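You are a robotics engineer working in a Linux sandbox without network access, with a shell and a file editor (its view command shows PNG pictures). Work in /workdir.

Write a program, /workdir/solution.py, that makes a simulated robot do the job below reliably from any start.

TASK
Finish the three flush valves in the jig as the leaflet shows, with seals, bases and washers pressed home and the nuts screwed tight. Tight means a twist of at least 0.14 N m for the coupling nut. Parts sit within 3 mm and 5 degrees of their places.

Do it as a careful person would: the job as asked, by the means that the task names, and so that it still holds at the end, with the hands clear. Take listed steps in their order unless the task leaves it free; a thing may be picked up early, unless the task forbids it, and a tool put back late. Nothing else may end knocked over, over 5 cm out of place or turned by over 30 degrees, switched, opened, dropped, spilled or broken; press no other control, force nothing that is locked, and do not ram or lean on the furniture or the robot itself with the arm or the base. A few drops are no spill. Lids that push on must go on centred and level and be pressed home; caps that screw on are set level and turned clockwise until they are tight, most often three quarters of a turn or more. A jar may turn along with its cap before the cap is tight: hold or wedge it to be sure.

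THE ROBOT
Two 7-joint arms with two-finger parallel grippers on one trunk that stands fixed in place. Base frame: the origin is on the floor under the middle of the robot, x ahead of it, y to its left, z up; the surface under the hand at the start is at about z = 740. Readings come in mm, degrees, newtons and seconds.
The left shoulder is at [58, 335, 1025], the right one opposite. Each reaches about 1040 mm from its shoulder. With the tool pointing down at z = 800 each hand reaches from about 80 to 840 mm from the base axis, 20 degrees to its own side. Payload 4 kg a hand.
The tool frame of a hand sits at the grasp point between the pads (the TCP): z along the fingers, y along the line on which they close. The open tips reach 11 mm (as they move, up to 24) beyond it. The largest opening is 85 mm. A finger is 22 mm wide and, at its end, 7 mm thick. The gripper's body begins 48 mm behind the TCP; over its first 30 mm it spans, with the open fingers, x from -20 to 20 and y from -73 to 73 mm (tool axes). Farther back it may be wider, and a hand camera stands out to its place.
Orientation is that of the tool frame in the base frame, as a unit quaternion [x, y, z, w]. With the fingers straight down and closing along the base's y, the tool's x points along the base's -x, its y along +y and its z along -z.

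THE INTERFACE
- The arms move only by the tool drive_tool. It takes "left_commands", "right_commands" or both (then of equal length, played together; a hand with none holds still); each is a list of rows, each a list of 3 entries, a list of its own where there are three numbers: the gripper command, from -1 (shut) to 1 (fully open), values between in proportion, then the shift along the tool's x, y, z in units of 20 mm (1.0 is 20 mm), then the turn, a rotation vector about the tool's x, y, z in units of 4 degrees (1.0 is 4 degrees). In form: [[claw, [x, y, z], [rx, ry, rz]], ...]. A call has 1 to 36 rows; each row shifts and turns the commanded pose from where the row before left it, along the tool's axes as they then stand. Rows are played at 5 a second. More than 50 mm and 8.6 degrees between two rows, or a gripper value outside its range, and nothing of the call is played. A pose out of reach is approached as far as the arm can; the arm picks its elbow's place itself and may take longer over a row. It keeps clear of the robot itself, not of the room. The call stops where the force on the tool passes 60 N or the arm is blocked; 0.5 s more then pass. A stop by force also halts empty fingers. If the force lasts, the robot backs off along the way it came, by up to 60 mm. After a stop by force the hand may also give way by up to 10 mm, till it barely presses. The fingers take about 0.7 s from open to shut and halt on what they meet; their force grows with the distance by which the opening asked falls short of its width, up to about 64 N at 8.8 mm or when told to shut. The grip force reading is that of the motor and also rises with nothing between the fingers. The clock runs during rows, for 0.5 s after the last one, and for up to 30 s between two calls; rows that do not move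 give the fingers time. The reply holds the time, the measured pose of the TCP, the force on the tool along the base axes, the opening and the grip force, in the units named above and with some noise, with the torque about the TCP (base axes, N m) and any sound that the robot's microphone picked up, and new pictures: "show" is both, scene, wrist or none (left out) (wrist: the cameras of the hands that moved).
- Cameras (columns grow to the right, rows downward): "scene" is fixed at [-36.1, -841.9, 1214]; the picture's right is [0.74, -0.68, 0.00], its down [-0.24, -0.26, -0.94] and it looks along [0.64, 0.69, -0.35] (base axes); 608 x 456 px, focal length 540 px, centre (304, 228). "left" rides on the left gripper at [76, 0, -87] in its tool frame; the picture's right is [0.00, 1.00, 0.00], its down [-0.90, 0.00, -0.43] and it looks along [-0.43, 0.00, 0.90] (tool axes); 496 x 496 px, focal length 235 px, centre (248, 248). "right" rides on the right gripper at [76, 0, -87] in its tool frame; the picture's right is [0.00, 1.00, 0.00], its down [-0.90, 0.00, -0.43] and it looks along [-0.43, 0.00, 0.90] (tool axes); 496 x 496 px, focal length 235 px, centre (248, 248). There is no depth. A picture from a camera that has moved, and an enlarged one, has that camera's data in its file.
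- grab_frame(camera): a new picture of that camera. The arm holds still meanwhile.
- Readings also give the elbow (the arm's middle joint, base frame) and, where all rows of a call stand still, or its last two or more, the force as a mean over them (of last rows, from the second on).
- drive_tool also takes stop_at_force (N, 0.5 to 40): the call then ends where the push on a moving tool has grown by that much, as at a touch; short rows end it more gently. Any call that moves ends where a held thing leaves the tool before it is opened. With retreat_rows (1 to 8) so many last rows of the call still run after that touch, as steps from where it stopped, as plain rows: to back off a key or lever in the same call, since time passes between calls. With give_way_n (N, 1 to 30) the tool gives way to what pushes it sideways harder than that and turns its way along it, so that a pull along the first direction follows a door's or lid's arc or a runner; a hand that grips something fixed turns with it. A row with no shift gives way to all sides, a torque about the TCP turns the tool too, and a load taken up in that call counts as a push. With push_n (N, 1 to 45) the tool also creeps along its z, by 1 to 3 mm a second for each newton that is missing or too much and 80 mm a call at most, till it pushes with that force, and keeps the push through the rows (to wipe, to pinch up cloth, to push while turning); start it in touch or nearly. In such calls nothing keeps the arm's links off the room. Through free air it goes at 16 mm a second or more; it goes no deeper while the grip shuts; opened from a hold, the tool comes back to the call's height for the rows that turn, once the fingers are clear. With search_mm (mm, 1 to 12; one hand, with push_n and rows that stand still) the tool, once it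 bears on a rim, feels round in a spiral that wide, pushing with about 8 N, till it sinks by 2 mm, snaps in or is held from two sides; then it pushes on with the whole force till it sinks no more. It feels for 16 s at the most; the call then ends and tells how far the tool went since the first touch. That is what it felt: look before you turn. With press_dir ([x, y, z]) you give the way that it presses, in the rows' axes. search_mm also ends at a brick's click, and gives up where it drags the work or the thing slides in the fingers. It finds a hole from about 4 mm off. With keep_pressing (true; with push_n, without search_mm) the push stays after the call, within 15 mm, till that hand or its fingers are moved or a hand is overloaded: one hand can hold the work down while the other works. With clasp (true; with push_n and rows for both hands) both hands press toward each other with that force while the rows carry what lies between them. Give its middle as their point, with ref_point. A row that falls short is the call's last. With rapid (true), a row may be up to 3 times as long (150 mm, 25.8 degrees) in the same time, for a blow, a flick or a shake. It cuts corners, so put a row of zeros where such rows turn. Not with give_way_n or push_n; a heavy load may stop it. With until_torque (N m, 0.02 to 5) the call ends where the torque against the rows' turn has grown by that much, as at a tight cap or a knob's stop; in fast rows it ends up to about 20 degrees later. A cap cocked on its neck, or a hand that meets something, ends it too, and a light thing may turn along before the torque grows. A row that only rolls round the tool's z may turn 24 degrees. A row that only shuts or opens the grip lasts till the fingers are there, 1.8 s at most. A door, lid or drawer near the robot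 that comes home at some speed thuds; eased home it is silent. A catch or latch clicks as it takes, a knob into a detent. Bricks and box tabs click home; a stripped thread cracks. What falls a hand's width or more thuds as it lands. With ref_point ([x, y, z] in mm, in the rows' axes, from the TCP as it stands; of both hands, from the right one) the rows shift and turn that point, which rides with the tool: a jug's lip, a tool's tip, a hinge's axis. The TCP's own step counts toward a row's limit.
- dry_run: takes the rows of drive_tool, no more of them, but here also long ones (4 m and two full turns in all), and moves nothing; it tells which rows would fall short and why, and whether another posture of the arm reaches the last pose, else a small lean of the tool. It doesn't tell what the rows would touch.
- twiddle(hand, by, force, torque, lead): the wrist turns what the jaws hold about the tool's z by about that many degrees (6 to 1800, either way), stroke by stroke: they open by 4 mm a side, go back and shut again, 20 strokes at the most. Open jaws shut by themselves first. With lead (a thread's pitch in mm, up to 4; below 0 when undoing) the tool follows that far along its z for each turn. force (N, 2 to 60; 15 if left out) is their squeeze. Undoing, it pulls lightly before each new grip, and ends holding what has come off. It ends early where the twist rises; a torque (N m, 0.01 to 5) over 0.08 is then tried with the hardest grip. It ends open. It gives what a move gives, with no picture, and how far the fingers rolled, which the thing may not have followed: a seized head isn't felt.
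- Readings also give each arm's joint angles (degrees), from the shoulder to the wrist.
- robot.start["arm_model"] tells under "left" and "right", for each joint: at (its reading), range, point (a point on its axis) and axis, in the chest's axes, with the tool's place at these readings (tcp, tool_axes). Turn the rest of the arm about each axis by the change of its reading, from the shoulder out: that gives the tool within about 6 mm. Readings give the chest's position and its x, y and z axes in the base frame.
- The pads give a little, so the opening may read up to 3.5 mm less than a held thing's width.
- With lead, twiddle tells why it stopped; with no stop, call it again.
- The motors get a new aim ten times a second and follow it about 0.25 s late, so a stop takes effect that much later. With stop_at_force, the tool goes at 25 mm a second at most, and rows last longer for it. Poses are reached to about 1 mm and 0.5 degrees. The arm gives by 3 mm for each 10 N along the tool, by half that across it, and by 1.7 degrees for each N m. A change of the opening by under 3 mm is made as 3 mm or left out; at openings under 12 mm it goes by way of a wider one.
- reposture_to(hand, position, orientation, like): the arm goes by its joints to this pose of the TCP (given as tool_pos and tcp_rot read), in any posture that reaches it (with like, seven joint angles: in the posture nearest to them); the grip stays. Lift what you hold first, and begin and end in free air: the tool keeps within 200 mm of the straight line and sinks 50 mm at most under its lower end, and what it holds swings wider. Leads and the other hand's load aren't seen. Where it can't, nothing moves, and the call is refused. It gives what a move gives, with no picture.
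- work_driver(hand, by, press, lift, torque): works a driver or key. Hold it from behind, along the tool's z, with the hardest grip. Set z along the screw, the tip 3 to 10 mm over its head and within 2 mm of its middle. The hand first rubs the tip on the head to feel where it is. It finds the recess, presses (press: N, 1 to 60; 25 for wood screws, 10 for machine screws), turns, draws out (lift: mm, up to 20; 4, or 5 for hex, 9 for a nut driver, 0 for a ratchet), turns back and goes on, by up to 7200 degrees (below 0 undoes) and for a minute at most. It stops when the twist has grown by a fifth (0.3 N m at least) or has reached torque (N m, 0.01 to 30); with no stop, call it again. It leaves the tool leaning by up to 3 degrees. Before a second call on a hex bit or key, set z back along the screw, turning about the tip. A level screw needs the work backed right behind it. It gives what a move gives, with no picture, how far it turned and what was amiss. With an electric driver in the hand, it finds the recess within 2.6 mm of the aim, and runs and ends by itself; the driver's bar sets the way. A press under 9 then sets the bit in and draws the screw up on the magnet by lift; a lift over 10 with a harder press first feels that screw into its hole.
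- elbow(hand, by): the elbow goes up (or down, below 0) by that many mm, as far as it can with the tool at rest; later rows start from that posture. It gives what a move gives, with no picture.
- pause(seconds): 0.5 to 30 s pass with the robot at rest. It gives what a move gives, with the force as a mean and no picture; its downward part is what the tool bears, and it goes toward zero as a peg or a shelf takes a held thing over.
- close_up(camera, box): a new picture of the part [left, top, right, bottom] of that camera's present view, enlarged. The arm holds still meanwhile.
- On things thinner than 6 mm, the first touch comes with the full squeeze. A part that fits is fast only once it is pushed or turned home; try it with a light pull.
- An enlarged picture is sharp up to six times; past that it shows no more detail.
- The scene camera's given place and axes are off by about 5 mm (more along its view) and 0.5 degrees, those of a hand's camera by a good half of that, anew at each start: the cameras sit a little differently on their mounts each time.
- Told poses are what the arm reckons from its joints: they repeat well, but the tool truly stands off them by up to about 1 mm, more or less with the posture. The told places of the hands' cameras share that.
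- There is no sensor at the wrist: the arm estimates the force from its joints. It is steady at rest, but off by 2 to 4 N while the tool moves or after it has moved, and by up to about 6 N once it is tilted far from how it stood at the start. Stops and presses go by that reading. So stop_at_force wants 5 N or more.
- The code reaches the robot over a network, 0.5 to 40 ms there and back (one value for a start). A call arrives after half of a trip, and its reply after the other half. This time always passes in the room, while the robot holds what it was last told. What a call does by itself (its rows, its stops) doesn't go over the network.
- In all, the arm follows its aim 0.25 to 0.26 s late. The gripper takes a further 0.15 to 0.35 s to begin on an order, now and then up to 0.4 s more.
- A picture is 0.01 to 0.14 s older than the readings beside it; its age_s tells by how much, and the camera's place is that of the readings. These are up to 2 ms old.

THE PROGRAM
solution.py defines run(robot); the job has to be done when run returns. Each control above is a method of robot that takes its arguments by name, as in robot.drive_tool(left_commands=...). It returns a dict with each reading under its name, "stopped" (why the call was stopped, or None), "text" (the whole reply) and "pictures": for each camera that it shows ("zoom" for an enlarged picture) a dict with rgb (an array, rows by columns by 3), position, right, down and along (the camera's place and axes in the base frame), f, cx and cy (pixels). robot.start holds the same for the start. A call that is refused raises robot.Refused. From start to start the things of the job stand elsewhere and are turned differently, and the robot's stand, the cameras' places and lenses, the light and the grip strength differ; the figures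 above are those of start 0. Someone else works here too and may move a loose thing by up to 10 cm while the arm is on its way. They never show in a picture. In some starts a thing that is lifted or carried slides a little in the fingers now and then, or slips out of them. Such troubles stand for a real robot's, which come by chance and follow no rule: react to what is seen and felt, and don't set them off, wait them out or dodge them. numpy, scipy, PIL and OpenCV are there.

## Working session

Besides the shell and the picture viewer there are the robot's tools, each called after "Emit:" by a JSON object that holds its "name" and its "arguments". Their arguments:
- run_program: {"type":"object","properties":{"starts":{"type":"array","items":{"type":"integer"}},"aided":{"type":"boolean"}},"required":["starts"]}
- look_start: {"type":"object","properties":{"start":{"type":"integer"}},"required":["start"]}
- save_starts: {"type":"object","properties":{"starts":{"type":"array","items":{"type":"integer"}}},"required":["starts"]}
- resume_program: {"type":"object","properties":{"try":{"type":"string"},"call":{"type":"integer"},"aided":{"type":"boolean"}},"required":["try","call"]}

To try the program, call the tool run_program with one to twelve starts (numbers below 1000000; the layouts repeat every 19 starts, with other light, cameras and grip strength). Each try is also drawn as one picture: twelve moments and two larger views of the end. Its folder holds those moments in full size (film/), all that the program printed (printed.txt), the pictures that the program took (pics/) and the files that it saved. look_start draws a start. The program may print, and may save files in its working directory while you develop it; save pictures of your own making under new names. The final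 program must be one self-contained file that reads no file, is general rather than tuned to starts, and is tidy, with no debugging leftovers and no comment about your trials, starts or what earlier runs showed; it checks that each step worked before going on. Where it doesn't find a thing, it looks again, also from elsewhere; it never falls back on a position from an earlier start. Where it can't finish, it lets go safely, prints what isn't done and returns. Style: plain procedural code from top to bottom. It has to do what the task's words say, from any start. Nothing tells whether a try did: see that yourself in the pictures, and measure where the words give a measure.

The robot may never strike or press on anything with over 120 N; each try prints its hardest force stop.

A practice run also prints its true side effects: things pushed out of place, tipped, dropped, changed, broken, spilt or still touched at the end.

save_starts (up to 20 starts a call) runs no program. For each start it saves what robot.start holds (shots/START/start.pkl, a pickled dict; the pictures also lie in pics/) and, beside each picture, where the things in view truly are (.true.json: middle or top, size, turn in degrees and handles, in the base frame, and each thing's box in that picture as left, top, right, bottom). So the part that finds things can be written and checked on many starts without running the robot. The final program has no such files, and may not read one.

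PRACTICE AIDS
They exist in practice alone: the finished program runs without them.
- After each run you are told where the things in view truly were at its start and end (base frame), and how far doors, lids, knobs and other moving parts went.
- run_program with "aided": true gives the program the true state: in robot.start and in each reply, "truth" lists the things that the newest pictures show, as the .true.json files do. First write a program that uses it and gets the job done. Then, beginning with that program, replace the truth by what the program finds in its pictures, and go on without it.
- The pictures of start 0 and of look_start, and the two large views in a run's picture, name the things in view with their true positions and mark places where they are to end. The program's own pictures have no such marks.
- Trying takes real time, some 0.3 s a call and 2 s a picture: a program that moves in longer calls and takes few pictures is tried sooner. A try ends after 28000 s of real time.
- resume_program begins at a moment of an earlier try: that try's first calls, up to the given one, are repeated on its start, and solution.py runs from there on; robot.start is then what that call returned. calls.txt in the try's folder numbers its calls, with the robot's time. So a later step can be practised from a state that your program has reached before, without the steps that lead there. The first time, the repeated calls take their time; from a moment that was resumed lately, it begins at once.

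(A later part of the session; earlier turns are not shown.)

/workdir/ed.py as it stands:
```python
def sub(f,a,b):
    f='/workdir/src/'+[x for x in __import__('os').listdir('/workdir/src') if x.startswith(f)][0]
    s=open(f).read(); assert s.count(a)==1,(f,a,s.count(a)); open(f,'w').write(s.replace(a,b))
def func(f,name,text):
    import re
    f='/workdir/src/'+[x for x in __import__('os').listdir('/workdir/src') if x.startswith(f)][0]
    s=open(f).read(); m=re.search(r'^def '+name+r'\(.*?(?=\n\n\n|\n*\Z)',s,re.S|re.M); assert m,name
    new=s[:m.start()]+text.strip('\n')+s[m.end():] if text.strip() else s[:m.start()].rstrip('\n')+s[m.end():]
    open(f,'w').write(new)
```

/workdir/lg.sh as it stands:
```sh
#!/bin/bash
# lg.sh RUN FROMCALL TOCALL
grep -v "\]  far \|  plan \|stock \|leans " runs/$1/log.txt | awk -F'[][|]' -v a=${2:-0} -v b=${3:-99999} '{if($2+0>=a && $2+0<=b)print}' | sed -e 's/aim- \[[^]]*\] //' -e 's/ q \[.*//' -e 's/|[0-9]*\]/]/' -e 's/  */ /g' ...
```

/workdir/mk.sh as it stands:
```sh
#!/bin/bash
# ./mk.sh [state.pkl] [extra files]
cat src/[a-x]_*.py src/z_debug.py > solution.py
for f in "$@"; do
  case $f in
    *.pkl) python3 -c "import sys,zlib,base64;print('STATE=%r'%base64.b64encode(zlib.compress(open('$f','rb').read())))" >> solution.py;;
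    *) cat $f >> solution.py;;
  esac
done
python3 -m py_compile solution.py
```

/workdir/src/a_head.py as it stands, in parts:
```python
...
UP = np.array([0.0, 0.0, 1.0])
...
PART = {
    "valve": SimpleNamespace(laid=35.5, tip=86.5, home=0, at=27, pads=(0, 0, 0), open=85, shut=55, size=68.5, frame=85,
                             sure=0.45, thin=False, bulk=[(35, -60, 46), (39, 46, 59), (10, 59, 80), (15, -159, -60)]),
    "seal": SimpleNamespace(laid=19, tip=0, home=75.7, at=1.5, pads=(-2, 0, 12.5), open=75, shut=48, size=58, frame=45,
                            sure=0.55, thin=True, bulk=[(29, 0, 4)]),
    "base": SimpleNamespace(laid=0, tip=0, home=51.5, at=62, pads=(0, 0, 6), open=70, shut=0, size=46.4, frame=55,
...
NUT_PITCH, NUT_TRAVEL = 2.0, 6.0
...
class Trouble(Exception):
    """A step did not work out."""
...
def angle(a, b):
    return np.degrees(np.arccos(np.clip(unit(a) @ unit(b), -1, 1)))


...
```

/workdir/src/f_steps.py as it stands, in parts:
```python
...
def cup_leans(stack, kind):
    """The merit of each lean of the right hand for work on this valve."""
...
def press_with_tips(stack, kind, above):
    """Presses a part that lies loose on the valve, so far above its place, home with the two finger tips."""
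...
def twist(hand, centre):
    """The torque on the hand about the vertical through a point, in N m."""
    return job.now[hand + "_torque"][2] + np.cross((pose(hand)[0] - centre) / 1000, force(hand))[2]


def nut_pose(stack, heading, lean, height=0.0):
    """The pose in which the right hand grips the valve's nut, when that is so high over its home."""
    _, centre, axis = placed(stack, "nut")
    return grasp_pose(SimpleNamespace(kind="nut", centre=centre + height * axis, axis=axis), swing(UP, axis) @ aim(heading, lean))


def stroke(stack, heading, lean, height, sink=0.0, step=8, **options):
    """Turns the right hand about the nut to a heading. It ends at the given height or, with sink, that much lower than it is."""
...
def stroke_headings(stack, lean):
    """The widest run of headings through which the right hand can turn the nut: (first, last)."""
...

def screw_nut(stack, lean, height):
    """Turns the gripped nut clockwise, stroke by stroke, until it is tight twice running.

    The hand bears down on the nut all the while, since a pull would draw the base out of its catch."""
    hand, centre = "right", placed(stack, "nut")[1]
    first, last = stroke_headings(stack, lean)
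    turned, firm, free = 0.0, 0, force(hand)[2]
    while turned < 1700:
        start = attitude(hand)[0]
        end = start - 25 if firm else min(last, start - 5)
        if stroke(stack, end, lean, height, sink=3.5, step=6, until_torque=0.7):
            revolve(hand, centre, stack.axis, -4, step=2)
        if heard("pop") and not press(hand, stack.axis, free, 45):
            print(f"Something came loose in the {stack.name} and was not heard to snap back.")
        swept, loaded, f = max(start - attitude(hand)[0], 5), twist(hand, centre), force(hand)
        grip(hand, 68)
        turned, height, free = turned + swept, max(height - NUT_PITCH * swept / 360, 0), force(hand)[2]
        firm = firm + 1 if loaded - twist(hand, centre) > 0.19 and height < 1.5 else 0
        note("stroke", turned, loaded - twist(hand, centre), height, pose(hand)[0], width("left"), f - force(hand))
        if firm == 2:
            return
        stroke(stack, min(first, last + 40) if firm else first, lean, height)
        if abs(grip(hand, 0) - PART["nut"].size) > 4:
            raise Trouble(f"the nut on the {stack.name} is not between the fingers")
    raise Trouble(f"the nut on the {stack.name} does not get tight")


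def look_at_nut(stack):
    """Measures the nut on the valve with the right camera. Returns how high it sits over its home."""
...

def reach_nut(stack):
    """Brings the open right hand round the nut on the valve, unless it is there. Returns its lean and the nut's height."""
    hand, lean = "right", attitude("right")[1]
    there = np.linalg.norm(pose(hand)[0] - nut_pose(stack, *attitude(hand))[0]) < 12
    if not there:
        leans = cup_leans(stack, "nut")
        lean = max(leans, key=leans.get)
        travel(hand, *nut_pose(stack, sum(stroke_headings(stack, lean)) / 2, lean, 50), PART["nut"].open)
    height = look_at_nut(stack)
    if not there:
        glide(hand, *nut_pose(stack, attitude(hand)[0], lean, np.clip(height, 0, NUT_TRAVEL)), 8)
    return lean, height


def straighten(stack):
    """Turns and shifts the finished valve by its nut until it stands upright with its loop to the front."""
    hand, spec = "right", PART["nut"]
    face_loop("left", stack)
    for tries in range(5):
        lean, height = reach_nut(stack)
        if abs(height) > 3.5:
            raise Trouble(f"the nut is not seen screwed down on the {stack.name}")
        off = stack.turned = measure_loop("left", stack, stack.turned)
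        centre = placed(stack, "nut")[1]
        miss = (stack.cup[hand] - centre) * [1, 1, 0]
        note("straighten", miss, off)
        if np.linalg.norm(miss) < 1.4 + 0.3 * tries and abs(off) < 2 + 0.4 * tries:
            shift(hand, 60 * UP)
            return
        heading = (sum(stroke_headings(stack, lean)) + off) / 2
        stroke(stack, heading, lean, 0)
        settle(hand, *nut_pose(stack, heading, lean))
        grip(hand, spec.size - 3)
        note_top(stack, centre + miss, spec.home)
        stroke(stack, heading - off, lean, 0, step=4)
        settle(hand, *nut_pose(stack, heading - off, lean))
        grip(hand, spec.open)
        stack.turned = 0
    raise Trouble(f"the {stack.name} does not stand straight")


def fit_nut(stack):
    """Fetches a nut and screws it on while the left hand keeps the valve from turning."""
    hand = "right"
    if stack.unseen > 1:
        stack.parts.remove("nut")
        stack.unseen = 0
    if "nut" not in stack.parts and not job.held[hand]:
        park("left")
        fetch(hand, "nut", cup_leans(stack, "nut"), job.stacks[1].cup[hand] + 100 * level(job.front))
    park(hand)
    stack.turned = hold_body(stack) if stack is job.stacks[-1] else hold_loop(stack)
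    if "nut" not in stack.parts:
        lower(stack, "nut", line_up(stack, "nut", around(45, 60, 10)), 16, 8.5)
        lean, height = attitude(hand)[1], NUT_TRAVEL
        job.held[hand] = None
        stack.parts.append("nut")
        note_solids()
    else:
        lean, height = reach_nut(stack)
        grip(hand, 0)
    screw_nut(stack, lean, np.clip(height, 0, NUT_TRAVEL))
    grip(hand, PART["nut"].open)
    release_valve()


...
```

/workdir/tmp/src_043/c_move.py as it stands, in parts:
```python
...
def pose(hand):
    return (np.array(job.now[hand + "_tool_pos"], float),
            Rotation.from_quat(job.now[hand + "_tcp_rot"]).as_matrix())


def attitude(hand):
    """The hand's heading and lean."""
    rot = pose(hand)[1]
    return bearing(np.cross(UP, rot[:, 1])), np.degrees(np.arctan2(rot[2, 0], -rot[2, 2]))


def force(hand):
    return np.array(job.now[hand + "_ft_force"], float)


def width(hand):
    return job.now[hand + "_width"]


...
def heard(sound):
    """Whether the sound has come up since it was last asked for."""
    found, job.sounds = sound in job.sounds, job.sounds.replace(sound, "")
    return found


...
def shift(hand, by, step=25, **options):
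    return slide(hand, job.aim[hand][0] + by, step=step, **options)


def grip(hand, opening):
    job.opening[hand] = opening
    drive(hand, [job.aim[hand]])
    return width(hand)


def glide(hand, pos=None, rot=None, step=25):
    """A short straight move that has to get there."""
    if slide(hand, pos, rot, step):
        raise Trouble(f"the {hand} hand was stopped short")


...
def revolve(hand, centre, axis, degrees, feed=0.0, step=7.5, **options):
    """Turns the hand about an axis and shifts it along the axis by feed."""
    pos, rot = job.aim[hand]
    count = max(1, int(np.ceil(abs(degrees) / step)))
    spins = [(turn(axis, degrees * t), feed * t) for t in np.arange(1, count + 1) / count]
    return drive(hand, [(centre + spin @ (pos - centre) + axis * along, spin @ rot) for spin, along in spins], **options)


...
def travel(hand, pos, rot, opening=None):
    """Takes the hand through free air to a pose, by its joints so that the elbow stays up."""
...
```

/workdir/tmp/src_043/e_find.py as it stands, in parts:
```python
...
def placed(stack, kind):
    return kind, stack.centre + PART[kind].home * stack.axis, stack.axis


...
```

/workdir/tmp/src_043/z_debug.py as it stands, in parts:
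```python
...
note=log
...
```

```bash
cd /workdir; cat > t2.py <<'E'
from ed import *
func('f_','screw_nut','''def screw_nut(stack, lean, height):
    """Turns the gripped nut clockwise, stroke by stroke, until it is tight twice running.

    The hand bears down on the nut and grips it lightly until it bites, since a pull or a wrench would draw the base out of its catch."""
    hand, size = "right", PART["nut"].size
    first, last = stroke_headings(stack, lean)
    turned, firm = 0.0, 0
    while turned < 1700:
        start, centre = attitude(hand)[0], placed(stack, "nut")[1]
        end = start - 25 if firm else min(last, start - 5)
        if stroke(stack, end, lean, height, sink=3.5, step=6, until_torque=0.7):
            revolve(hand, centre, stack.axis, -4, step=2)
        swept, loaded, f = max(start - attitude(hand)[0], 5), twist(hand, centre), force(hand)
        grip(hand, 68)
        turned, height = turned + swept, max(height - NUT_PITCH * swept / 360, 0)
        firm = firm + 1 if loaded - twist(hand, centre) > 0.19 and height < 1.5 else 0
        note("stroke", turned, loaded - twist(hand, centre), height, pose(hand)[0], width("left"), f - force(hand))
        if heard("pop"):
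            stack.snapped = False
            raise Trouble(f"the base has come loose on the {stack.name}")
        if firm == 2:
            stack.snapped = True
            return
        stroke(stack, min(first, last + 40) if firm else first, lean, height)
        if abs(grip(hand, 0 if firm else size - 4) - size) > 3:
            raise Trouble(f"the nut on the {stack.name} is not between the fingers")
    raise Trouble(f"the nut on the {stack.name} does not get tight")
''')
func('f_','reach_nut','''def reach_nut(stack):
    """Brings the open right hand round the nut on the valve, unless it is there. Returns its lean and the nut's height.

    A base that has come loose is pressed home again by way of the nut."""
    hand, lean = "right", lean_to(stack)
    there = np.linalg.norm(pose(hand)[0] - nut_pose(stack, *attitude(hand))[0]) < 12
    if not there:
        leans = cup_leans(stack, "nut")
        lean = max(leans, key=leans.get)
        travel(hand, *nut_pose(stack, sum(stroke_headings(stack, lean)) / 2, lean, 50), PART["nut"].open)
    height = look_at_nut(stack)
    if heard("pop") or not stack.snapped:
        shift(hand, 35 * there * UP, 10)
        stack.snapped, there = press_with_tips(stack, "nut", height), False
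        height = look_at_nut(stack)
    if not there:
        glide(hand, *nut_pose(stack, attitude(hand)[0], lean, np.clip(height, 0, NUT_TRAVEL)), 8)
    return lean, height
''')
sub('f_','''def nut_pose(stack''','''def lean_to(stack):
    """The right hand's lean from the valve's axis."""
    return angle(pose("right")[1][:, 2], -stack.axis)


def nut_pose(stack''')
sub('f_','lean, height = attitude(hand)[1], NUT_TRAVEL','lean, height = lean_to(stack), NUT_TRAVEL')
sub('f_','''        if abs(height) > 3.5:
''','''        if abs(height) > 3.5 or not stack.snapped:
''')
sub('f_','''        lean, height = reach_nut(stack)
        grip(hand, 0)
''','''        lean, height = reach_nut(stack)
        grip(hand, PART["nut"].size - 4)
''')
E
python3 t2.py; grep -n "stack.snapped" src/*.py; ./mk.sh runs/043_start104/state_597.pkl
```

```text
src/f_steps.py:396:    stack.snapped = press(hand, stack.axis, free, most * holding(hand))
src/f_steps.py:403:        stack.snapped = False
src/f_steps.py:409:    if above is None and not stack.snapped:
src/f_steps.py:413:    if heard("pop") or not stack.snapped or (above or 0) > 4:
src/f_steps.py:414:        stack.snapped = press_with_tips(stack, kind, max(above or 0, 0))
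src/f_steps.py:415:        if not stack.snapped or (look_at_top(stack, kind) or 0) > 4:
src/f_steps.py:526:            stack.snapped = False
src/f_steps.py:529:            stack.snapped = True
src/f_steps.py:564:    if heard("pop") or not stack.snapped:
src/f_steps.py:566:        stack.snapped, there = press_with_tips(stack, "nut", height), False
src/f_steps.py:579:        if abs(height) > 3.5 or not stack.snapped:
```

Emit:
{"name": "resume_program", "arguments": {"try": "043_start104", "call": 597}}

```text
start 104: the program ran to its end; ended at 1615 s after 283 calls; force stops 0; side effects: none; picture: runs/046_start104/film.png
truly, at the start (base frame, mm): unsealed flush valve middle [449.0, 585.0, 776.0], turned -91.0 degrees; unsealed flush valve middle [461.0, 474.0, 776.0], turned -88.0 degrees; unsealed flush valve middle [473.0, 363.0, 776.0], turned -85.0 degrees; orange seal middle [287.0, -132.0, 761.0], turned -88.0 degrees; valve base middle [656.0, 59.0, 782.0], turned -107.0 degrees; rubber washer middle [377.0, -128.0, 759.0], turned -88.0 degrees; coupling nut middle [379.0, 10.0, 750.0], turned -27.0 degrees; orange seal middle [291.0, -240.0, 761.0], turned -88.0 degrees; valve base middle [661.0, -149.0, 782.0], turned 125.0 degrees; rubber washer middle [381.0, -236.0, 759.0], turned -88.0 degrees; coupling nut middle [544.0, -94.0, 750.0], turned -63.0 degrees; orange seal middle [295.0, -347.0, 761.0], turned -88.0 degrees; valve base middle [523.0, -331.0, 782.0], turned -22.0 degrees; rubber washer middle [384.0, -344.0, 759.0], turned -88.0 degrees; coupling nut middle [747.0, -252.0, 750.0], turned 6.0 degrees; unsealed valve stem middle [461.0, 362.0, 775.0], slid to -0.0 (shut 0.0, open -32.0)
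truly, at the end (base frame, mm): unsealed flush valve middle [500.0, 235.0, 909.0], turned -179.0 degrees; unsealed flush valve middle [500.0, 130.0, 909.0], turned -180.0 degrees; unsealed flush valve middle [500.0, 25.0, 909.0], turned -180.0 degrees; orange seal middle [501.0, 234.0, 987.0], turned -4.0 degrees; valve base middle [501.0, 234.0, 1003.0], turned -143.0 degrees; rubber washer middle [501.0, 234.0, 999.0], turned 5.0 degrees; coupling nut middle [500.0, 25.0, 1042.0], turned -31.0 degrees; valve base middle [500.0, 130.0, 1003.0], turned 67.0 degrees; rubber washer middle [500.0, 130.0, 999.0], turned -34.0 degrees; coupling nut middle [500.0, 131.0, 1042.0], turned -96.0 degrees; valve base middle [500.0, 25.0, 1003.0], turned -54.0 degrees; coupling nut middle [501.0, 234.0, 1042.0], turned 10.0 degrees; unsealed valve stem middle [500.0, 235.0, 897.0], slid to -0.3 (shut 0.0, open -32.0); unsealed valve stem middle [500.0, 130.0, 896.0], slid to -0.3 (shut 0.0, open -32.0); leaflet middle [719.0, 505.0, 873.0], turned -81.0 degrees; seal board middle [336.0, -238.0, 752.0], turned -88.0 degrees
truly, parts that move: unsealed valve stem slides from 0 (shut) to -32 (open) mm: -0 at the start, -32 to 0.3 on the way, -0.3 at the end
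All three valves are finished.
steps done 23 real 2066 s
```

```bash
cd /workdir; ./lg.sh 046_start104 597 9999 170 | grep -v "fit \|loop " | head -90
```

```text
[597] ===== fit_nut middle valve real 1355 cpu 1
[602] travel l [429.8 439.8 1099.7] hd 0 ln 18 F [-0.2, -1.9, 0.9] w 44.90 ff 0.00
[605] travel r [451. -129.5 948.3] hd 20 ln 30 F [0.2, 1.3, 0.8] w 78.50 ff 0.10
[608] travel r [541.1 -96.3 808.5] hd 20 ln 25 F [-1.0, 1.4, 0.4] w 78.50 ff 0.00
[614] grip 0 r [540.5 -96.1 764.9] hd 20 ln 25 F [-0.6, 0.8, -0.3] w 57.50 ff 53.20
[619] travel r [429.6 -440.5 1100.1] hd 0 ln 18 F [1.9, 2.9, -0.1] w 57.50 ff 52.90
[627] grip 49 l [392.2 115.3 803.2] hd 8 ln 57 F [2.5, -1.1, 3.3] w 49.00 ff 0.10
[627] travel l [392.2 115.3 803.2] hd 8 ln 57 F [2.5, -1.1, 3.3] w 49.00 ff 0.10
[630] grip 0 l [454.4 123.9 778.4] hd 8 ln 57 F [0.9, -0.1, 2.6] w 4.80 ff 51.70
[635] travel r [462.7 74.9 1093.9] hd 55 ln 25 F [0.9, 1.3, 0.1] w 57.50 ff 52.80
[637] hold [-1.2 0.7 12.1] lean 25.2 roll -0.2
[643] >> drive_tool stopped in row 8 (right hand): touch F [-0.6, 2.7, 1.2] 
[643] lower 5.3 r [496.7 124.5 1063.6] hd 55 ln 26 F [-0.6, 2.7, 1.2] w 57.50 ff 53.00
[643] strokes (np.int64(125), np.int64(45))
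[645] stroke 9.53 0.02 5.95 [496.2 124.9 1063.5] 4.80 [-1.4 -0.1 3.7]
[649] stroke 89.59 -0.06 5.50 [495.4 124.2 1059.4] 4.80 [-0.3 0.4 4.7]
[653] stroke 169.45 -0.06 5.06 [497. 124.5 1058.] 4.80 [-2.1 0.4 3.4]
[657] stroke 249.42 0.10 4.61 [496.9 124.7 1058.4] 4.80 [-0.1 -0.5 4.8]
[661] stroke 329.23 0.03 4.17 [496.4 125. 1062.4] 4.80 [0. 0.7 4.4]
[665] stroke 409.33 0.07 3.73 [496.1 124.9 1057.9] 4.80 [-1.4 -0.5 4.3]
[669] stroke 488.63 0.04 3.29 [496. 125.4 1058.6] 4.80 [-1.6 -1.2 3.6]
[673] stroke 568.72 0.08 2.84 [495.9 124.8 1058.1] 4.80 [-2.1 -1.6 5.1]
[677] stroke 649.09 0.04 2.39 [496. 125.1 1056.7] 4.80 [-1.9 0.1 4.4]
[681] stroke 728.67 0.02 1.95 [495.2 124.5 1057.2] 4.80 [-1.7 0.2 4.7]
[685] stroke 808.38 -0.01 1.51 [495.3 124.3 1055.5] 4.80 [-1.2 -0.3 4.]
[689] stroke 888.91 0.19 1.06 [496.5 123.7 1052.8] 4.80 [-0.8 -1.7 4.4]
[693] stroke 913.46 0.05 0.93 [497.4 124. 1058.5] 4.80 [-0.7 -0.8 4.]
[697] stroke 992.72 0.01 0.48 [497.6 124.6 1051.4] 4.80 [-1. -0.6 3.2]
[701] stroke 1072.21 0.12 0.04 [495.7 125.3 1058.2] 4.80 [0.7 1.1 4.]
[704] >> drive_tool stopped in row 5 (right hand): the torque grew by the amount asked F [1.1, 2.3, 0.4] 
[706] stroke 1093.94 0.17 0 [499.4 124.9 1054.2] 4.80 [0.9 0.1 0.5]
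[709] >> drive_tool stopped in row 14 (right hand): the torque grew by the amount asked F [-0.1, 0.9, 1.2] 
[711] stroke 1171.32 0.17 0 [495.4 124.9 1055.6] 4.80 [-0.4 -0.1 -0.2]
[714] >> drive_tool stopped in row 14 (right hand): the torque grew by the amount asked F [0.2, 0.6, -0.8] 
[716] stroke 1245.65 0.28 0 [495.1 125.3 1056.1] 4.80 [-0.2 -0.6 -0.1]
[719] >> drive_tool stopped in row 3 (right hand): the torque grew by the amount asked F [0.5, 0.0, 1.2] 
[721] stroke 1252.81 0.23 0 [498.2 124.2 1058.3] 5.10 [0.5 0.1 0.5]
[723] grip 45 l [453. 124.5 779.8] hd 3 ln 57 F [2.7, -1.5, 2.6] w 44.90 ff 0.00
[725] ===== straighten middle valve real 1762 cpu 10
[727] travel l [382.3 91.5 852.7] hd 23 ln 45 F [1.8, 0.2, 3.1] w 44.90 ff 0.00
[731] straighten [0.7 -3.8 -0.] 3.50
[731] strokes (np.int64(90), np.int64(-10))
[735] grip 55 r [497.4 130.8 1057.5] hd 42 ln 25 F [-0.4, -0.1, -0.1] w 58.10 ff 16.00
[738] grip 78 r [498.6 126.1 1057.8] hd 38 ln 25 F [-0.2, 1.6, -1.0] w 77.90 ff 0.10
[741] straighten [0. -0.8 -0.] -0.00
[742] ===== fit_nut left valve real 1783 cpu 13
[747] travel l [429.6 440. 1100.1] hd 0 ln 18 F [1.1, -0.8, 0.3] w 44.90 ff 0.10
[750] travel r [655.1 -287.7 948.2] hd 20 ln 30 F [-0.7, 1.9, -0.4] w 77.90 ff 0.00
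[753] travel r [745.4 -256.3 808.6] hd 20 ln 25 F [-0.1, 1.9, -0.4] w 77.90 ff 0.10
[759] grip 0 r [743.9 -255.9 764.8] hd 20 ln 25 F [0.2, 1.8, -0.4] w 58.10 ff 53.40
[763] travel r [430.4 -439.9 1099.5] hd 0 ln 18 F [1.3, 2.2, 0.2] w 58.10 ff 53.40
[766] grip 85 l [500.7 329.8 940.4] hd -90 ln 85 F [4.4, 2.0, 2.4] w 84.70 ff 0.00
[766] travel l [500.7 329.8 940.4] hd -90 ln 85 F [4.4, 2.0, 2.4] w 84.70 ff 0.00
[769] grip 55 l [499.7 235.8 932.8] hd -90 ln 85 F [5.1, 3.8, 2.2] w 68.70 ff 53.50
[773] travel r [456.7 187.1 1094.1] hd 45 ln 25 F [-1.0, 2.6, -0.2] w 58.10 ff 53.30
[775] hold [-0.6 0.7 12.1] lean 22.4 roll 0.0
[781] >> drive_tool stopped in row 8 (right hand): touch F [0.2, 1.7, 0.6] 
[781] lower 5.5 r [497.7 229.4 1064.1] hd 45 ln 23 F [0.2, 1.7, 0.6] w 58.10 ff 52.90
[781] strokes (np.int64(95), np.int64(10))
[783] stroke 34.55 -0.00 5.81 [496. 232. 1063.7] 68.70 [-0.8 0.3 3.9]
[787] stroke 119.59 0.08 5.34 [497.6 231.4 1057.9] 68.70 [-2.4 -0.6 2.6]
[791] stroke 204.33 -0.08 4.86 [497.9 230.7 1060.] 68.70 [-1.2 1.2 2.9]
[795] stroke 289.49 0.11 4.39 [495.9 231.5 1059.1] 68.70 [-0.2 -0.6 4.1]
[799] stroke 374.56 0.05 3.92 [498.7 231.1 1059.3] 68.70 [-2.9 -0.6 2.7]
[803] stroke 459.27 0.05 3.45 [498.1 230.7 1058.5] 68.70 [-0.9 0.1 4.3]
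[807] stroke 544.68 0.00 2.97 [497.3 231.6 1058.4] 68.70 [0.5 -0.2 2.4]
[811] stroke 629.62 0.01 2.50 [498.4 230.5 1058.] 68.70 [-1.3 -0.5 3.4]
[815] stroke 714.85 0.05 2.03 [498.4 231.3 1056.4] 68.70 [0.1 -0.6 4.7]
[819] stroke 799.69 0.04 1.56 [496.9 231.1 1060.1] 68.70 [-1. 0.2 3.9]
[823] stroke 884.64 0.01 1.09 [496.3 232. 1057.1] 68.70 [-1.4 -0.7 5.1]
[827] stroke 969.39 0.05 0.61 [497.6 232.2 1055.] 68.70 [-2.1 0. 4.]
[831] stroke 1054.40 0.07 0.14 [496.6 232.1 1054.8] 68.70 [-0.6 -0.2 4.2]
[834] >> drive_tool stopped in row 11 (right hand): the torque grew by the amount asked F [-0.7, 1.3, 0.0] 
[836] stroke 1109.89 0.16 0 [497.9 230.8 1054.] 68.70 [1.5 0.4 -0.1]
[839] >> drive_tool stopped in row 4 (right hand): the torque grew by the amount asked F [1.2, 0.9, 0.0] 
[841] stroke 1126.64 0.27 0 [499.1 227.9 1058.1] 68.70 [0.2 -0.1 0.3]
[844] >> drive_tool stopped in row 3 (right hand): the torque grew by the amount asked F [-0.5, 1.8, -2.0] 
[846] stroke 1132.87 0.27 0 [497.9 231. 1058.7] 68.70 [0.5 0.7 -0.5]
[848] grip 85 l [499.9 235.9 932.7] hd -94 ln 85 F [4.8, 1.8, 0.7] w 85.30 ff 0.10
[850] ===== straighten left valve real 2028 cpu 20
[856] travel l [381.6 180.8 898.3] hd 30 ln 40 F [0.8, 1.0, 0.7] w 85.30 ff 0.00
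[860] straighten [1.2 0.5 -0.] -2.50
[860] strokes (np.int64(95), np.int64(10))
[864] grip 55 r [498.6 229.7 1058.4] hd 51 ln 23 F [-0.4, 2.8, 0.4] w 58.10 ff 15.80
[868] grip 78 r [499.4 231.1 1058.1] hd 54 ln 23 F [-0.2, 2.9, -0.7] w 78.50 ff 0.00
[871] straighten [-0.4 0.6 -0.] 0.50
[872] ===== withdraw real 2054 cpu 24
[876] travel r [430.3 -440.4 1099.9] hd 0 ln 18 F [1.3, 2.3, -0.2] w 78.50 ff 0.00
[880] travel l [430.4 439.9 1100.1] hd -0 ln 18 F [1.0, -1.4, -0.1] w 85.30 ff 0.00
```

```bash
cd /workdir; python3 - <<'E'
from ed import *
sub('f_','grip(hand, 0 if firm else size - 4)','grip(hand, size - 4 if height and not firm else 0)')
E
grep -H "left the tool\|thud" runs/0[2-4]*/log.txt | grep -v "^runs/042" | sed 's/runs.//; s/.log.txt//' | while IFS= read l; do r=${l%%:*}; c=$(echo "$l" | sed 's/.*:\[\([0-9]*\)|.*/\1/'); s=$(awk -F'[][|]' -v c=$c '$2+0<=c && /=====/{x=$0} END{print x}' runs/$r/log.txt | sed 's/.*===== //; s/ real.*//'); echo "$r $c | $s | $(echo "$l" | sed 's/.*>> //; s/ F .*//' | cut -c1-90)"; done; echo; grep -l "All three\|Not done" runs/*/printed.txt | wc -l
```

```text
027_start1 368 | fit_push left valve washer | drive_tool stopped in row 1 (right hand): the held thing left the tool
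027_start1 407 | fit_push middle valve washer | drive_tool stopped in row 1 (right hand): the held thing left the tool
027_start2 368 | fit_push left valve washer | drive_tool stopped in row 1 (right hand): the held thing left the tool
027_start2 380 | fit_push left valve washer | drive_tool stopped in row 1 (right hand): the held thing left the tool
032_start1 529 | fit_nut right valve | drive_tool stopped in row 2 (right hand): the held thing left the tool
035_start9 408 | fit_push left valve washer | drive_tool stopped in row 1 (right hand): the held thing left the tool
035_start9 448 | fit_push middle valve washer | drive_tool stopped in row 1 (right hand): the held thing left the tool
036_start1 363 | fit_push left valve washer | drive_tool stopped in row 1 (right hand): the held thing left the tool
036_start1 401 | fit_push middle valve washer | drive_tool stopped in row 1 (right hand): the held thing left the tool
036_start10 370 | fit_push left valve washer | reposture_to heard: thud
036_start11 372 | fit_push left valve washer | drive_tool head pan, tilt: [-6.9, 53.3] | stopped in row 1 (right hand): the held thing le
036_start11 412 | fit_push middle valve washer | drive_tool head pan, tilt: [-6.9, 53.3] | stopped in row 1 (right hand): the held thing le
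036_start11 450 | fit_push right valve washer | drive_tool head pan, tilt: [-6.9, 53.3] | stopped in row 1 (right hand): the held thing le
036_start12 386 | fit_push left valve washer | drive_tool stopped in row 1 (right hand): the held thing left the tool
036_start14 384 | fit_push left valve washer | drive_tool stopped in row 1 (right hand): the held thing left the tool
036_start14 423 | fit_push middle valve washer | drive_tool stopped in row 1 (right hand): the held thing left the tool
036_start15 391 | fit_push left valve washer | drive_tool stopped in row 1 (right hand): the held thing left the tool
036_start15 432 | fit_push middle valve washer | drive_tool stopped in row 1 (right hand): the held thing left the tool
036_start15 469 | fit_push right valve washer | drive_tool stopped in row 1 (right hand): the held thing left the tool
036_start2 396 | fit_push middle valve washer | drive_tool stopped in row 1 (right hand): the held thing left the tool
036_start3 384 | fit_push left valve washer | drive_tool stopped in row 1 (right hand): the held thing left the tool
036_start3 433 | fit_push middle valve washer | drive_tool stopped in row 1 (right hand): the held thing left the tool
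036_start7 351 | fit_push left valve washer | drive_tool stopped in row 1 (right hand): the held thing left the tool
036_start7 375 | fit_push left valve washer | drive_tool stopped in row 1 (right hand): the held thing left the tool
036_start7 455 | fit_push right valve washer | drive_tool stopped in row 1 (right hand): the held thing left the tool
036_start8 412 | fit_push middle valve washer | drive_tool stopped in row 1 (right hand): the held thing left the tool
037_start10 393 | fit_push left valve washer | drive_tool stopped in row 1 (right hand): the held thing left the tool
037_start10 470 | fit_push right valve washer | drive_tool heard: thud, thud
038_start13 430 | fit_push right valve washer | drive_tool stopped in row 1 (right hand): the held thing left the tool
038_start13 455 | fit_push right valve washer | drive_tool stopped in row 1 (right hand): the held thing left the tool
038_start16 416 | fit_push middle valve washer | drive_tool stopped in row 1 (right hand): the held thing left the tool
038_start17 483 | fit_push right valve washer | drive_tool stopped in row 1 (right hand): the held thing left the tool
038_start18 454 | fit_push right valve washer | drive_tool stopped in row 1 (right hand): the held thing left the tool
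038_start23 385 | fit_push left valve washer | drive_tool stopped in row 1 (right hand): the held thing left the tool
038_start25 383 | fit_push left valve washer | drive_tool stops so far: 1 | stopped in row 1 (right hand): the held thing left the tool
038_start25 402 | fit_push middle valve washer | drive_tool stops so far: 1 | stopped in row 1 (right hand): the held thing left the tool
038_start25 466 | fit_push right valve washer | drive_tool stops so far: 1 | stopped in row 1 (right hand): the held thing left the tool
038_start27 365 | fit_push left valve washer | drive_tool stopped in row 1 (right hand): the held thing left the tool
038_start27 405 | fit_push middle valve washer | drive_tool stopped in row 1 (right hand): the held thing left the tool
038_start28 369 | fit_push left valve washer | drive_tool stopped in row 1 (right hand): the held thing left the tool
038_start41 361 | fit_push left valve washer | drive_tool stopped in row 1 (right hand): the held thing left the tool
038_start41 400 | fit_push middle valve washer | drive_tool stopped in row 1 (right hand): the held thing left the tool
038_start41 438 | fit_push right valve washer | drive_tool stopped in row 1 (right hand): the held thing left the tool
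038_start42 423 | fit_push middle valve washer | drive_tool stopped in row 1 (right hand): the held thing left the tool
043_start101 462 | fit_push right valve washer | drive_tool stopped in row 1 (right hand): the held thing left the tool
043_start102 371 | fit_push left valve washer | drive_tool stopped in row 1 (right hand): the held thing left the tool
043_start105 372 | fit_push left valve washer | drive_tool stopped in row 1 (right hand): the held thing left the tool
043_start106 372 | fit_push left valve washer | drive_tool stopped in row 1 (right hand): the held thing left the tool
043_start107 379 | fit_push left valve washer | drive_tool stopped in row 1 (right hand): the held thing left the tool
043_start107 463 | fit_push right valve washer | drive_tool stopped in row 1 (right hand): the held thing left the tool
043_start108 341 | fit_push left valve washer | drive_tool heard: thud
043_start108 389 | fit_push left valve washer | drive_tool stopped in row 1 (right hand): the held thing left the tool
043_start109 442 | fit_push middle valve washer | drive_tool stopped in row 1 (right hand): the held thing left the tool
043_start111 250 | fit_push left valve base | reposture_to heard: thud | stopped (right hand): the held thing left the tool
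045_start104 615 |  | drive_tool stopped in row 5 (right hand): the held thing left the tool

21
```

```bash
cd /workdir; ./lg.sh 043_start100 0 140 200 | grep -A22 -B12 "TROUBLE the valve does not" | cut -c1-190; for s in 108 109 110; do echo "== $s"; ./lg.sh 043_start$s 0 9999 170 | grep -B6 -A0 "TROUBLE"; done
```

```text
[69] grip 85 l [501.7 -74.8 937.6] hd -90 ln 74 F [2.2, 0.5, 1.3] w 85.10 ff 0.00
[70] fit valve [500. -74.7 910.2] moved [-0.1 -0.4 0.7] axis [0. -0.1] share 0.54 o5 
[70] loop -178.7 merit 0.54 o6
[71] ===== fit_valve middle valve real 259 cpu 37
[73] travel l [477.2 375.7 999.2] hd 0 ln -7 F [-0.8, -0.4, 1.3] w 85.10 ff 0.20
[76] travel l [487.9 376. 856.3] hd 0 ln -11 F [0.7, -1.0, -1.4] w 85.10 ff 0.00
[78] fit valve [461.6 375.7 776.3] moved [0.4 -0. 0.8] axis [57.2 0.] share 0.84 o7 
[82] grip 55 l [489.1 374.8 779.1] hd 0 ln -11 F [1.1, 0.3, 1.0] w 68.50 ff 51.00
[86] travel l [500.1 31.3 1142.5] hd -100 ln 75 F [-0.1, 1.3, 1.4] w 68.50 ff 50.70
[88] hold [-0.2 0.4 0.6] lean 74.5 roll -0.0
[93] >> drive_tool stopped in row 18 (left hand): touch F [-2.6, 0.8, 0.7] 
[94] >> drive_tool stopped in row 8 (left hand): the arm was blocked F [-1.6, 1.3, -3.8] 
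[94] TROUBLE the valve does not go down into its cup 
[94] recovered
[94] ===== fit_valve middle valve real 305 cpu 42
[95] >> reposture_to stopped (left hand): the arm was blocked F 
[95] TROUBLE the left hand was stopped on its way 
[95] recovered
[95] ===== fit_valve middle valve real 308 cpu 43
[97] travel l [502. 31.1 1142.1] hd -100 ln 75 F [1.6, -0.5, 0.7] w 67.70 ff 51.00
[99] hold [6.6 0. 5.4] lean 75.4 roll -0.3
[104] >> drive_tool stopped in row 22 (left hand): touch F [-1.9, 1.3, 5.0] 
[105] grip 85 l [503.1 36.5 931.8] hd -100 ln 76 F [0.7, 0.8, 2.8] w 85.10 ff 0.20
[106] fit valve [499.6 30.3 910.] moved [-1.6 -0.2 0.5] axis [0.2 0.5] share 0.68 o8 
[107] travel r [373.9 28.7 852.6] hd -0 ln 45 F [-0.7, 2.1, -0.1] w 85.10 ff 0.10
[109] fit valve [500.3 27.5 910.2] moved [-0.1 -3.1 0.7] axis [0. 0.] share 0.67 o9 
[109] loop -157.7 merit 0.52 o10
[111] grip 64 l [499.2 36. 932.6] hd -68 ln 76 F [0.6, 1.1, 1.6] w 69.20 ff 24.40
[113] grip 85 l [501.7 36.4 932.4] hd -90 ln 76 F [-1.0, -0.4, 1.3] w 85.10 ff 0.10
[114] fit valve [500. 29.6 908.2] moved [-0.4 -1. -1.3] axis [-0. -0.1] share 0.50 o11 
[114] loop -178.2 merit 0.95 o12
[115] ===== fit_valve left valve real 352 cpu 47
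[116] travel l [465. 485.7 998.7] hd -3 ln -7 F [0.3, 0.3, 1.7] w 85.10 ff 0.10
[119] travel l [476.3 485.7 857.3] hd -3 ln -12 F [1.5, -0.2, 0.8] w 85.10 ff 0.00
[121] fit valve [449.7 486.6 776.3] moved [0.3 -0.2 0.8] axis [57.1 -3.] share 0.82 o13 
== 108
[339] grip 56 r [479.9 -222.6 774.9] hd 91 ln 25 F [-0.9, 0.2, 1.0] w 57.10 ff 1.50
[341] >> drive_tool heard: thud F [-0.3, -0.3, -0.4] 
[344] travel r [544.4 107. 1088.] hd 25 ln 25 F [-0.1, -0.5, 0.3] w 56.00 ff 0.00
[346] fit washer [536.4 103.8 1074.7] moved [-9.1 -3.6 5.6] axis [-0.5 -0.1] share 0.12 o56 
[346] fit washer [536.4 103.8 1074.8] moved [-9.1 -3.6 5.8] axis [-1.1 -0.1] share 0.14 o57 
[346] fit washer [546. 106.9 1099.4] moved [0.5 -0.5 30.3] axis [1.1 2.6] share 0.22 o58 
[346] TROUBLE the washer cannot be made out in the right hand 
== 109
[396] fit washer [384.7 -442.5 755.7] moved [-0.5 0.1 -0.3] axis [0. 0.] share 0.99 o64 
[400] grip 56 r [385. -444.1 774.7] hd 87 ln 25 F [1.1, -2.4, 1.0] w 57.30 ff 1.20
[404] travel r [442.1 -98. 1088.3] hd 25 ln 25 F [0.2, -1.2, 0.0] w 56.90 ff 0.00
[406] fit washer [446.6 -94.9 1068.] moved [3. 2.1 -1.3] axis [-0.5 -0.1] share 0.10 o65 
[406] fit washer [451.3 -93.2 1062.7] moved [7.8 3.8 -6.6] axis [-0.6 -0.2] share 0.09 o66 
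[406] fit washer [441.6 -98.4 1096.] moved [-1.9 -1.4 26.7] axis [-7.8 -4.3] share 0.19 o67 
[406] TROUBLE the washer cannot be made out in the right hand 
--
[456] fit washer [383.3 -442.5 755.6] moved [0. -1.5 -0.4] axis [0. -0.] share 0.98 o75 
[460] grip 56 r [383.9 -441. 773.7] hd -101 ln 25 F [-0.2, -0.7, -0.8] w 58.10 ff 0.90
[465] travel r [444.3 -205.7 1087.6] hd 25 ln 25 F [0.9, -1.2, 1.5] w 57.30 ff 0.00
[467] fit washer [449.3 -202.3 1063.5] moved [3.6 2.6 -6.] axis [0.5 -1.1] share 0.10 o76 
[467] fit washer [450.9 -201.4 1063.6] moved [5.2 3.4 -5.9] axis [-9.9 -6.1] share 0.13 o77 
[467] fit washer [444.5 -205.1 1098.6] moved [-1.1 -0.2 29.1] axis [1.2 -1.3] share 0.11 o78 
[467] TROUBLE the washer cannot be made out in the right hand 
== 110
[347] fit washer [535. -184.4 756.] moved [-0.1 0.5 -0.] axis [0. -0.] share 0.99 o55 
[351] grip 56 r [534.8 -186.4 774.4] hd 93 ln 25 F [1.8, -0.7, 1.8] w 57.10 ff 1.40
[355] travel r [598.1 100.7 1087.7] hd 35 ln 25 F [0.9, -0.2, 0.1] w 56.80 ff 0.00
[357] fit washer [601.9 103.8 1063.5] moved [1.9 2.5 -5.8] axis [-0.1 0.2] share 0.12 o56 
[357] fit washer [593.6 97.9 1064.7] moved [-6.4 -3.4 -4.7] axis [1.5 1.3] share 0.11 o57 
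[357] fit washer [594.7 98.1 1099.9] moved [-5.3 -3.2 30.5] axis [5.2 5.3] share 0.16 o58 
[357] TROUBLE the washer cannot be made out in the right hand 
```

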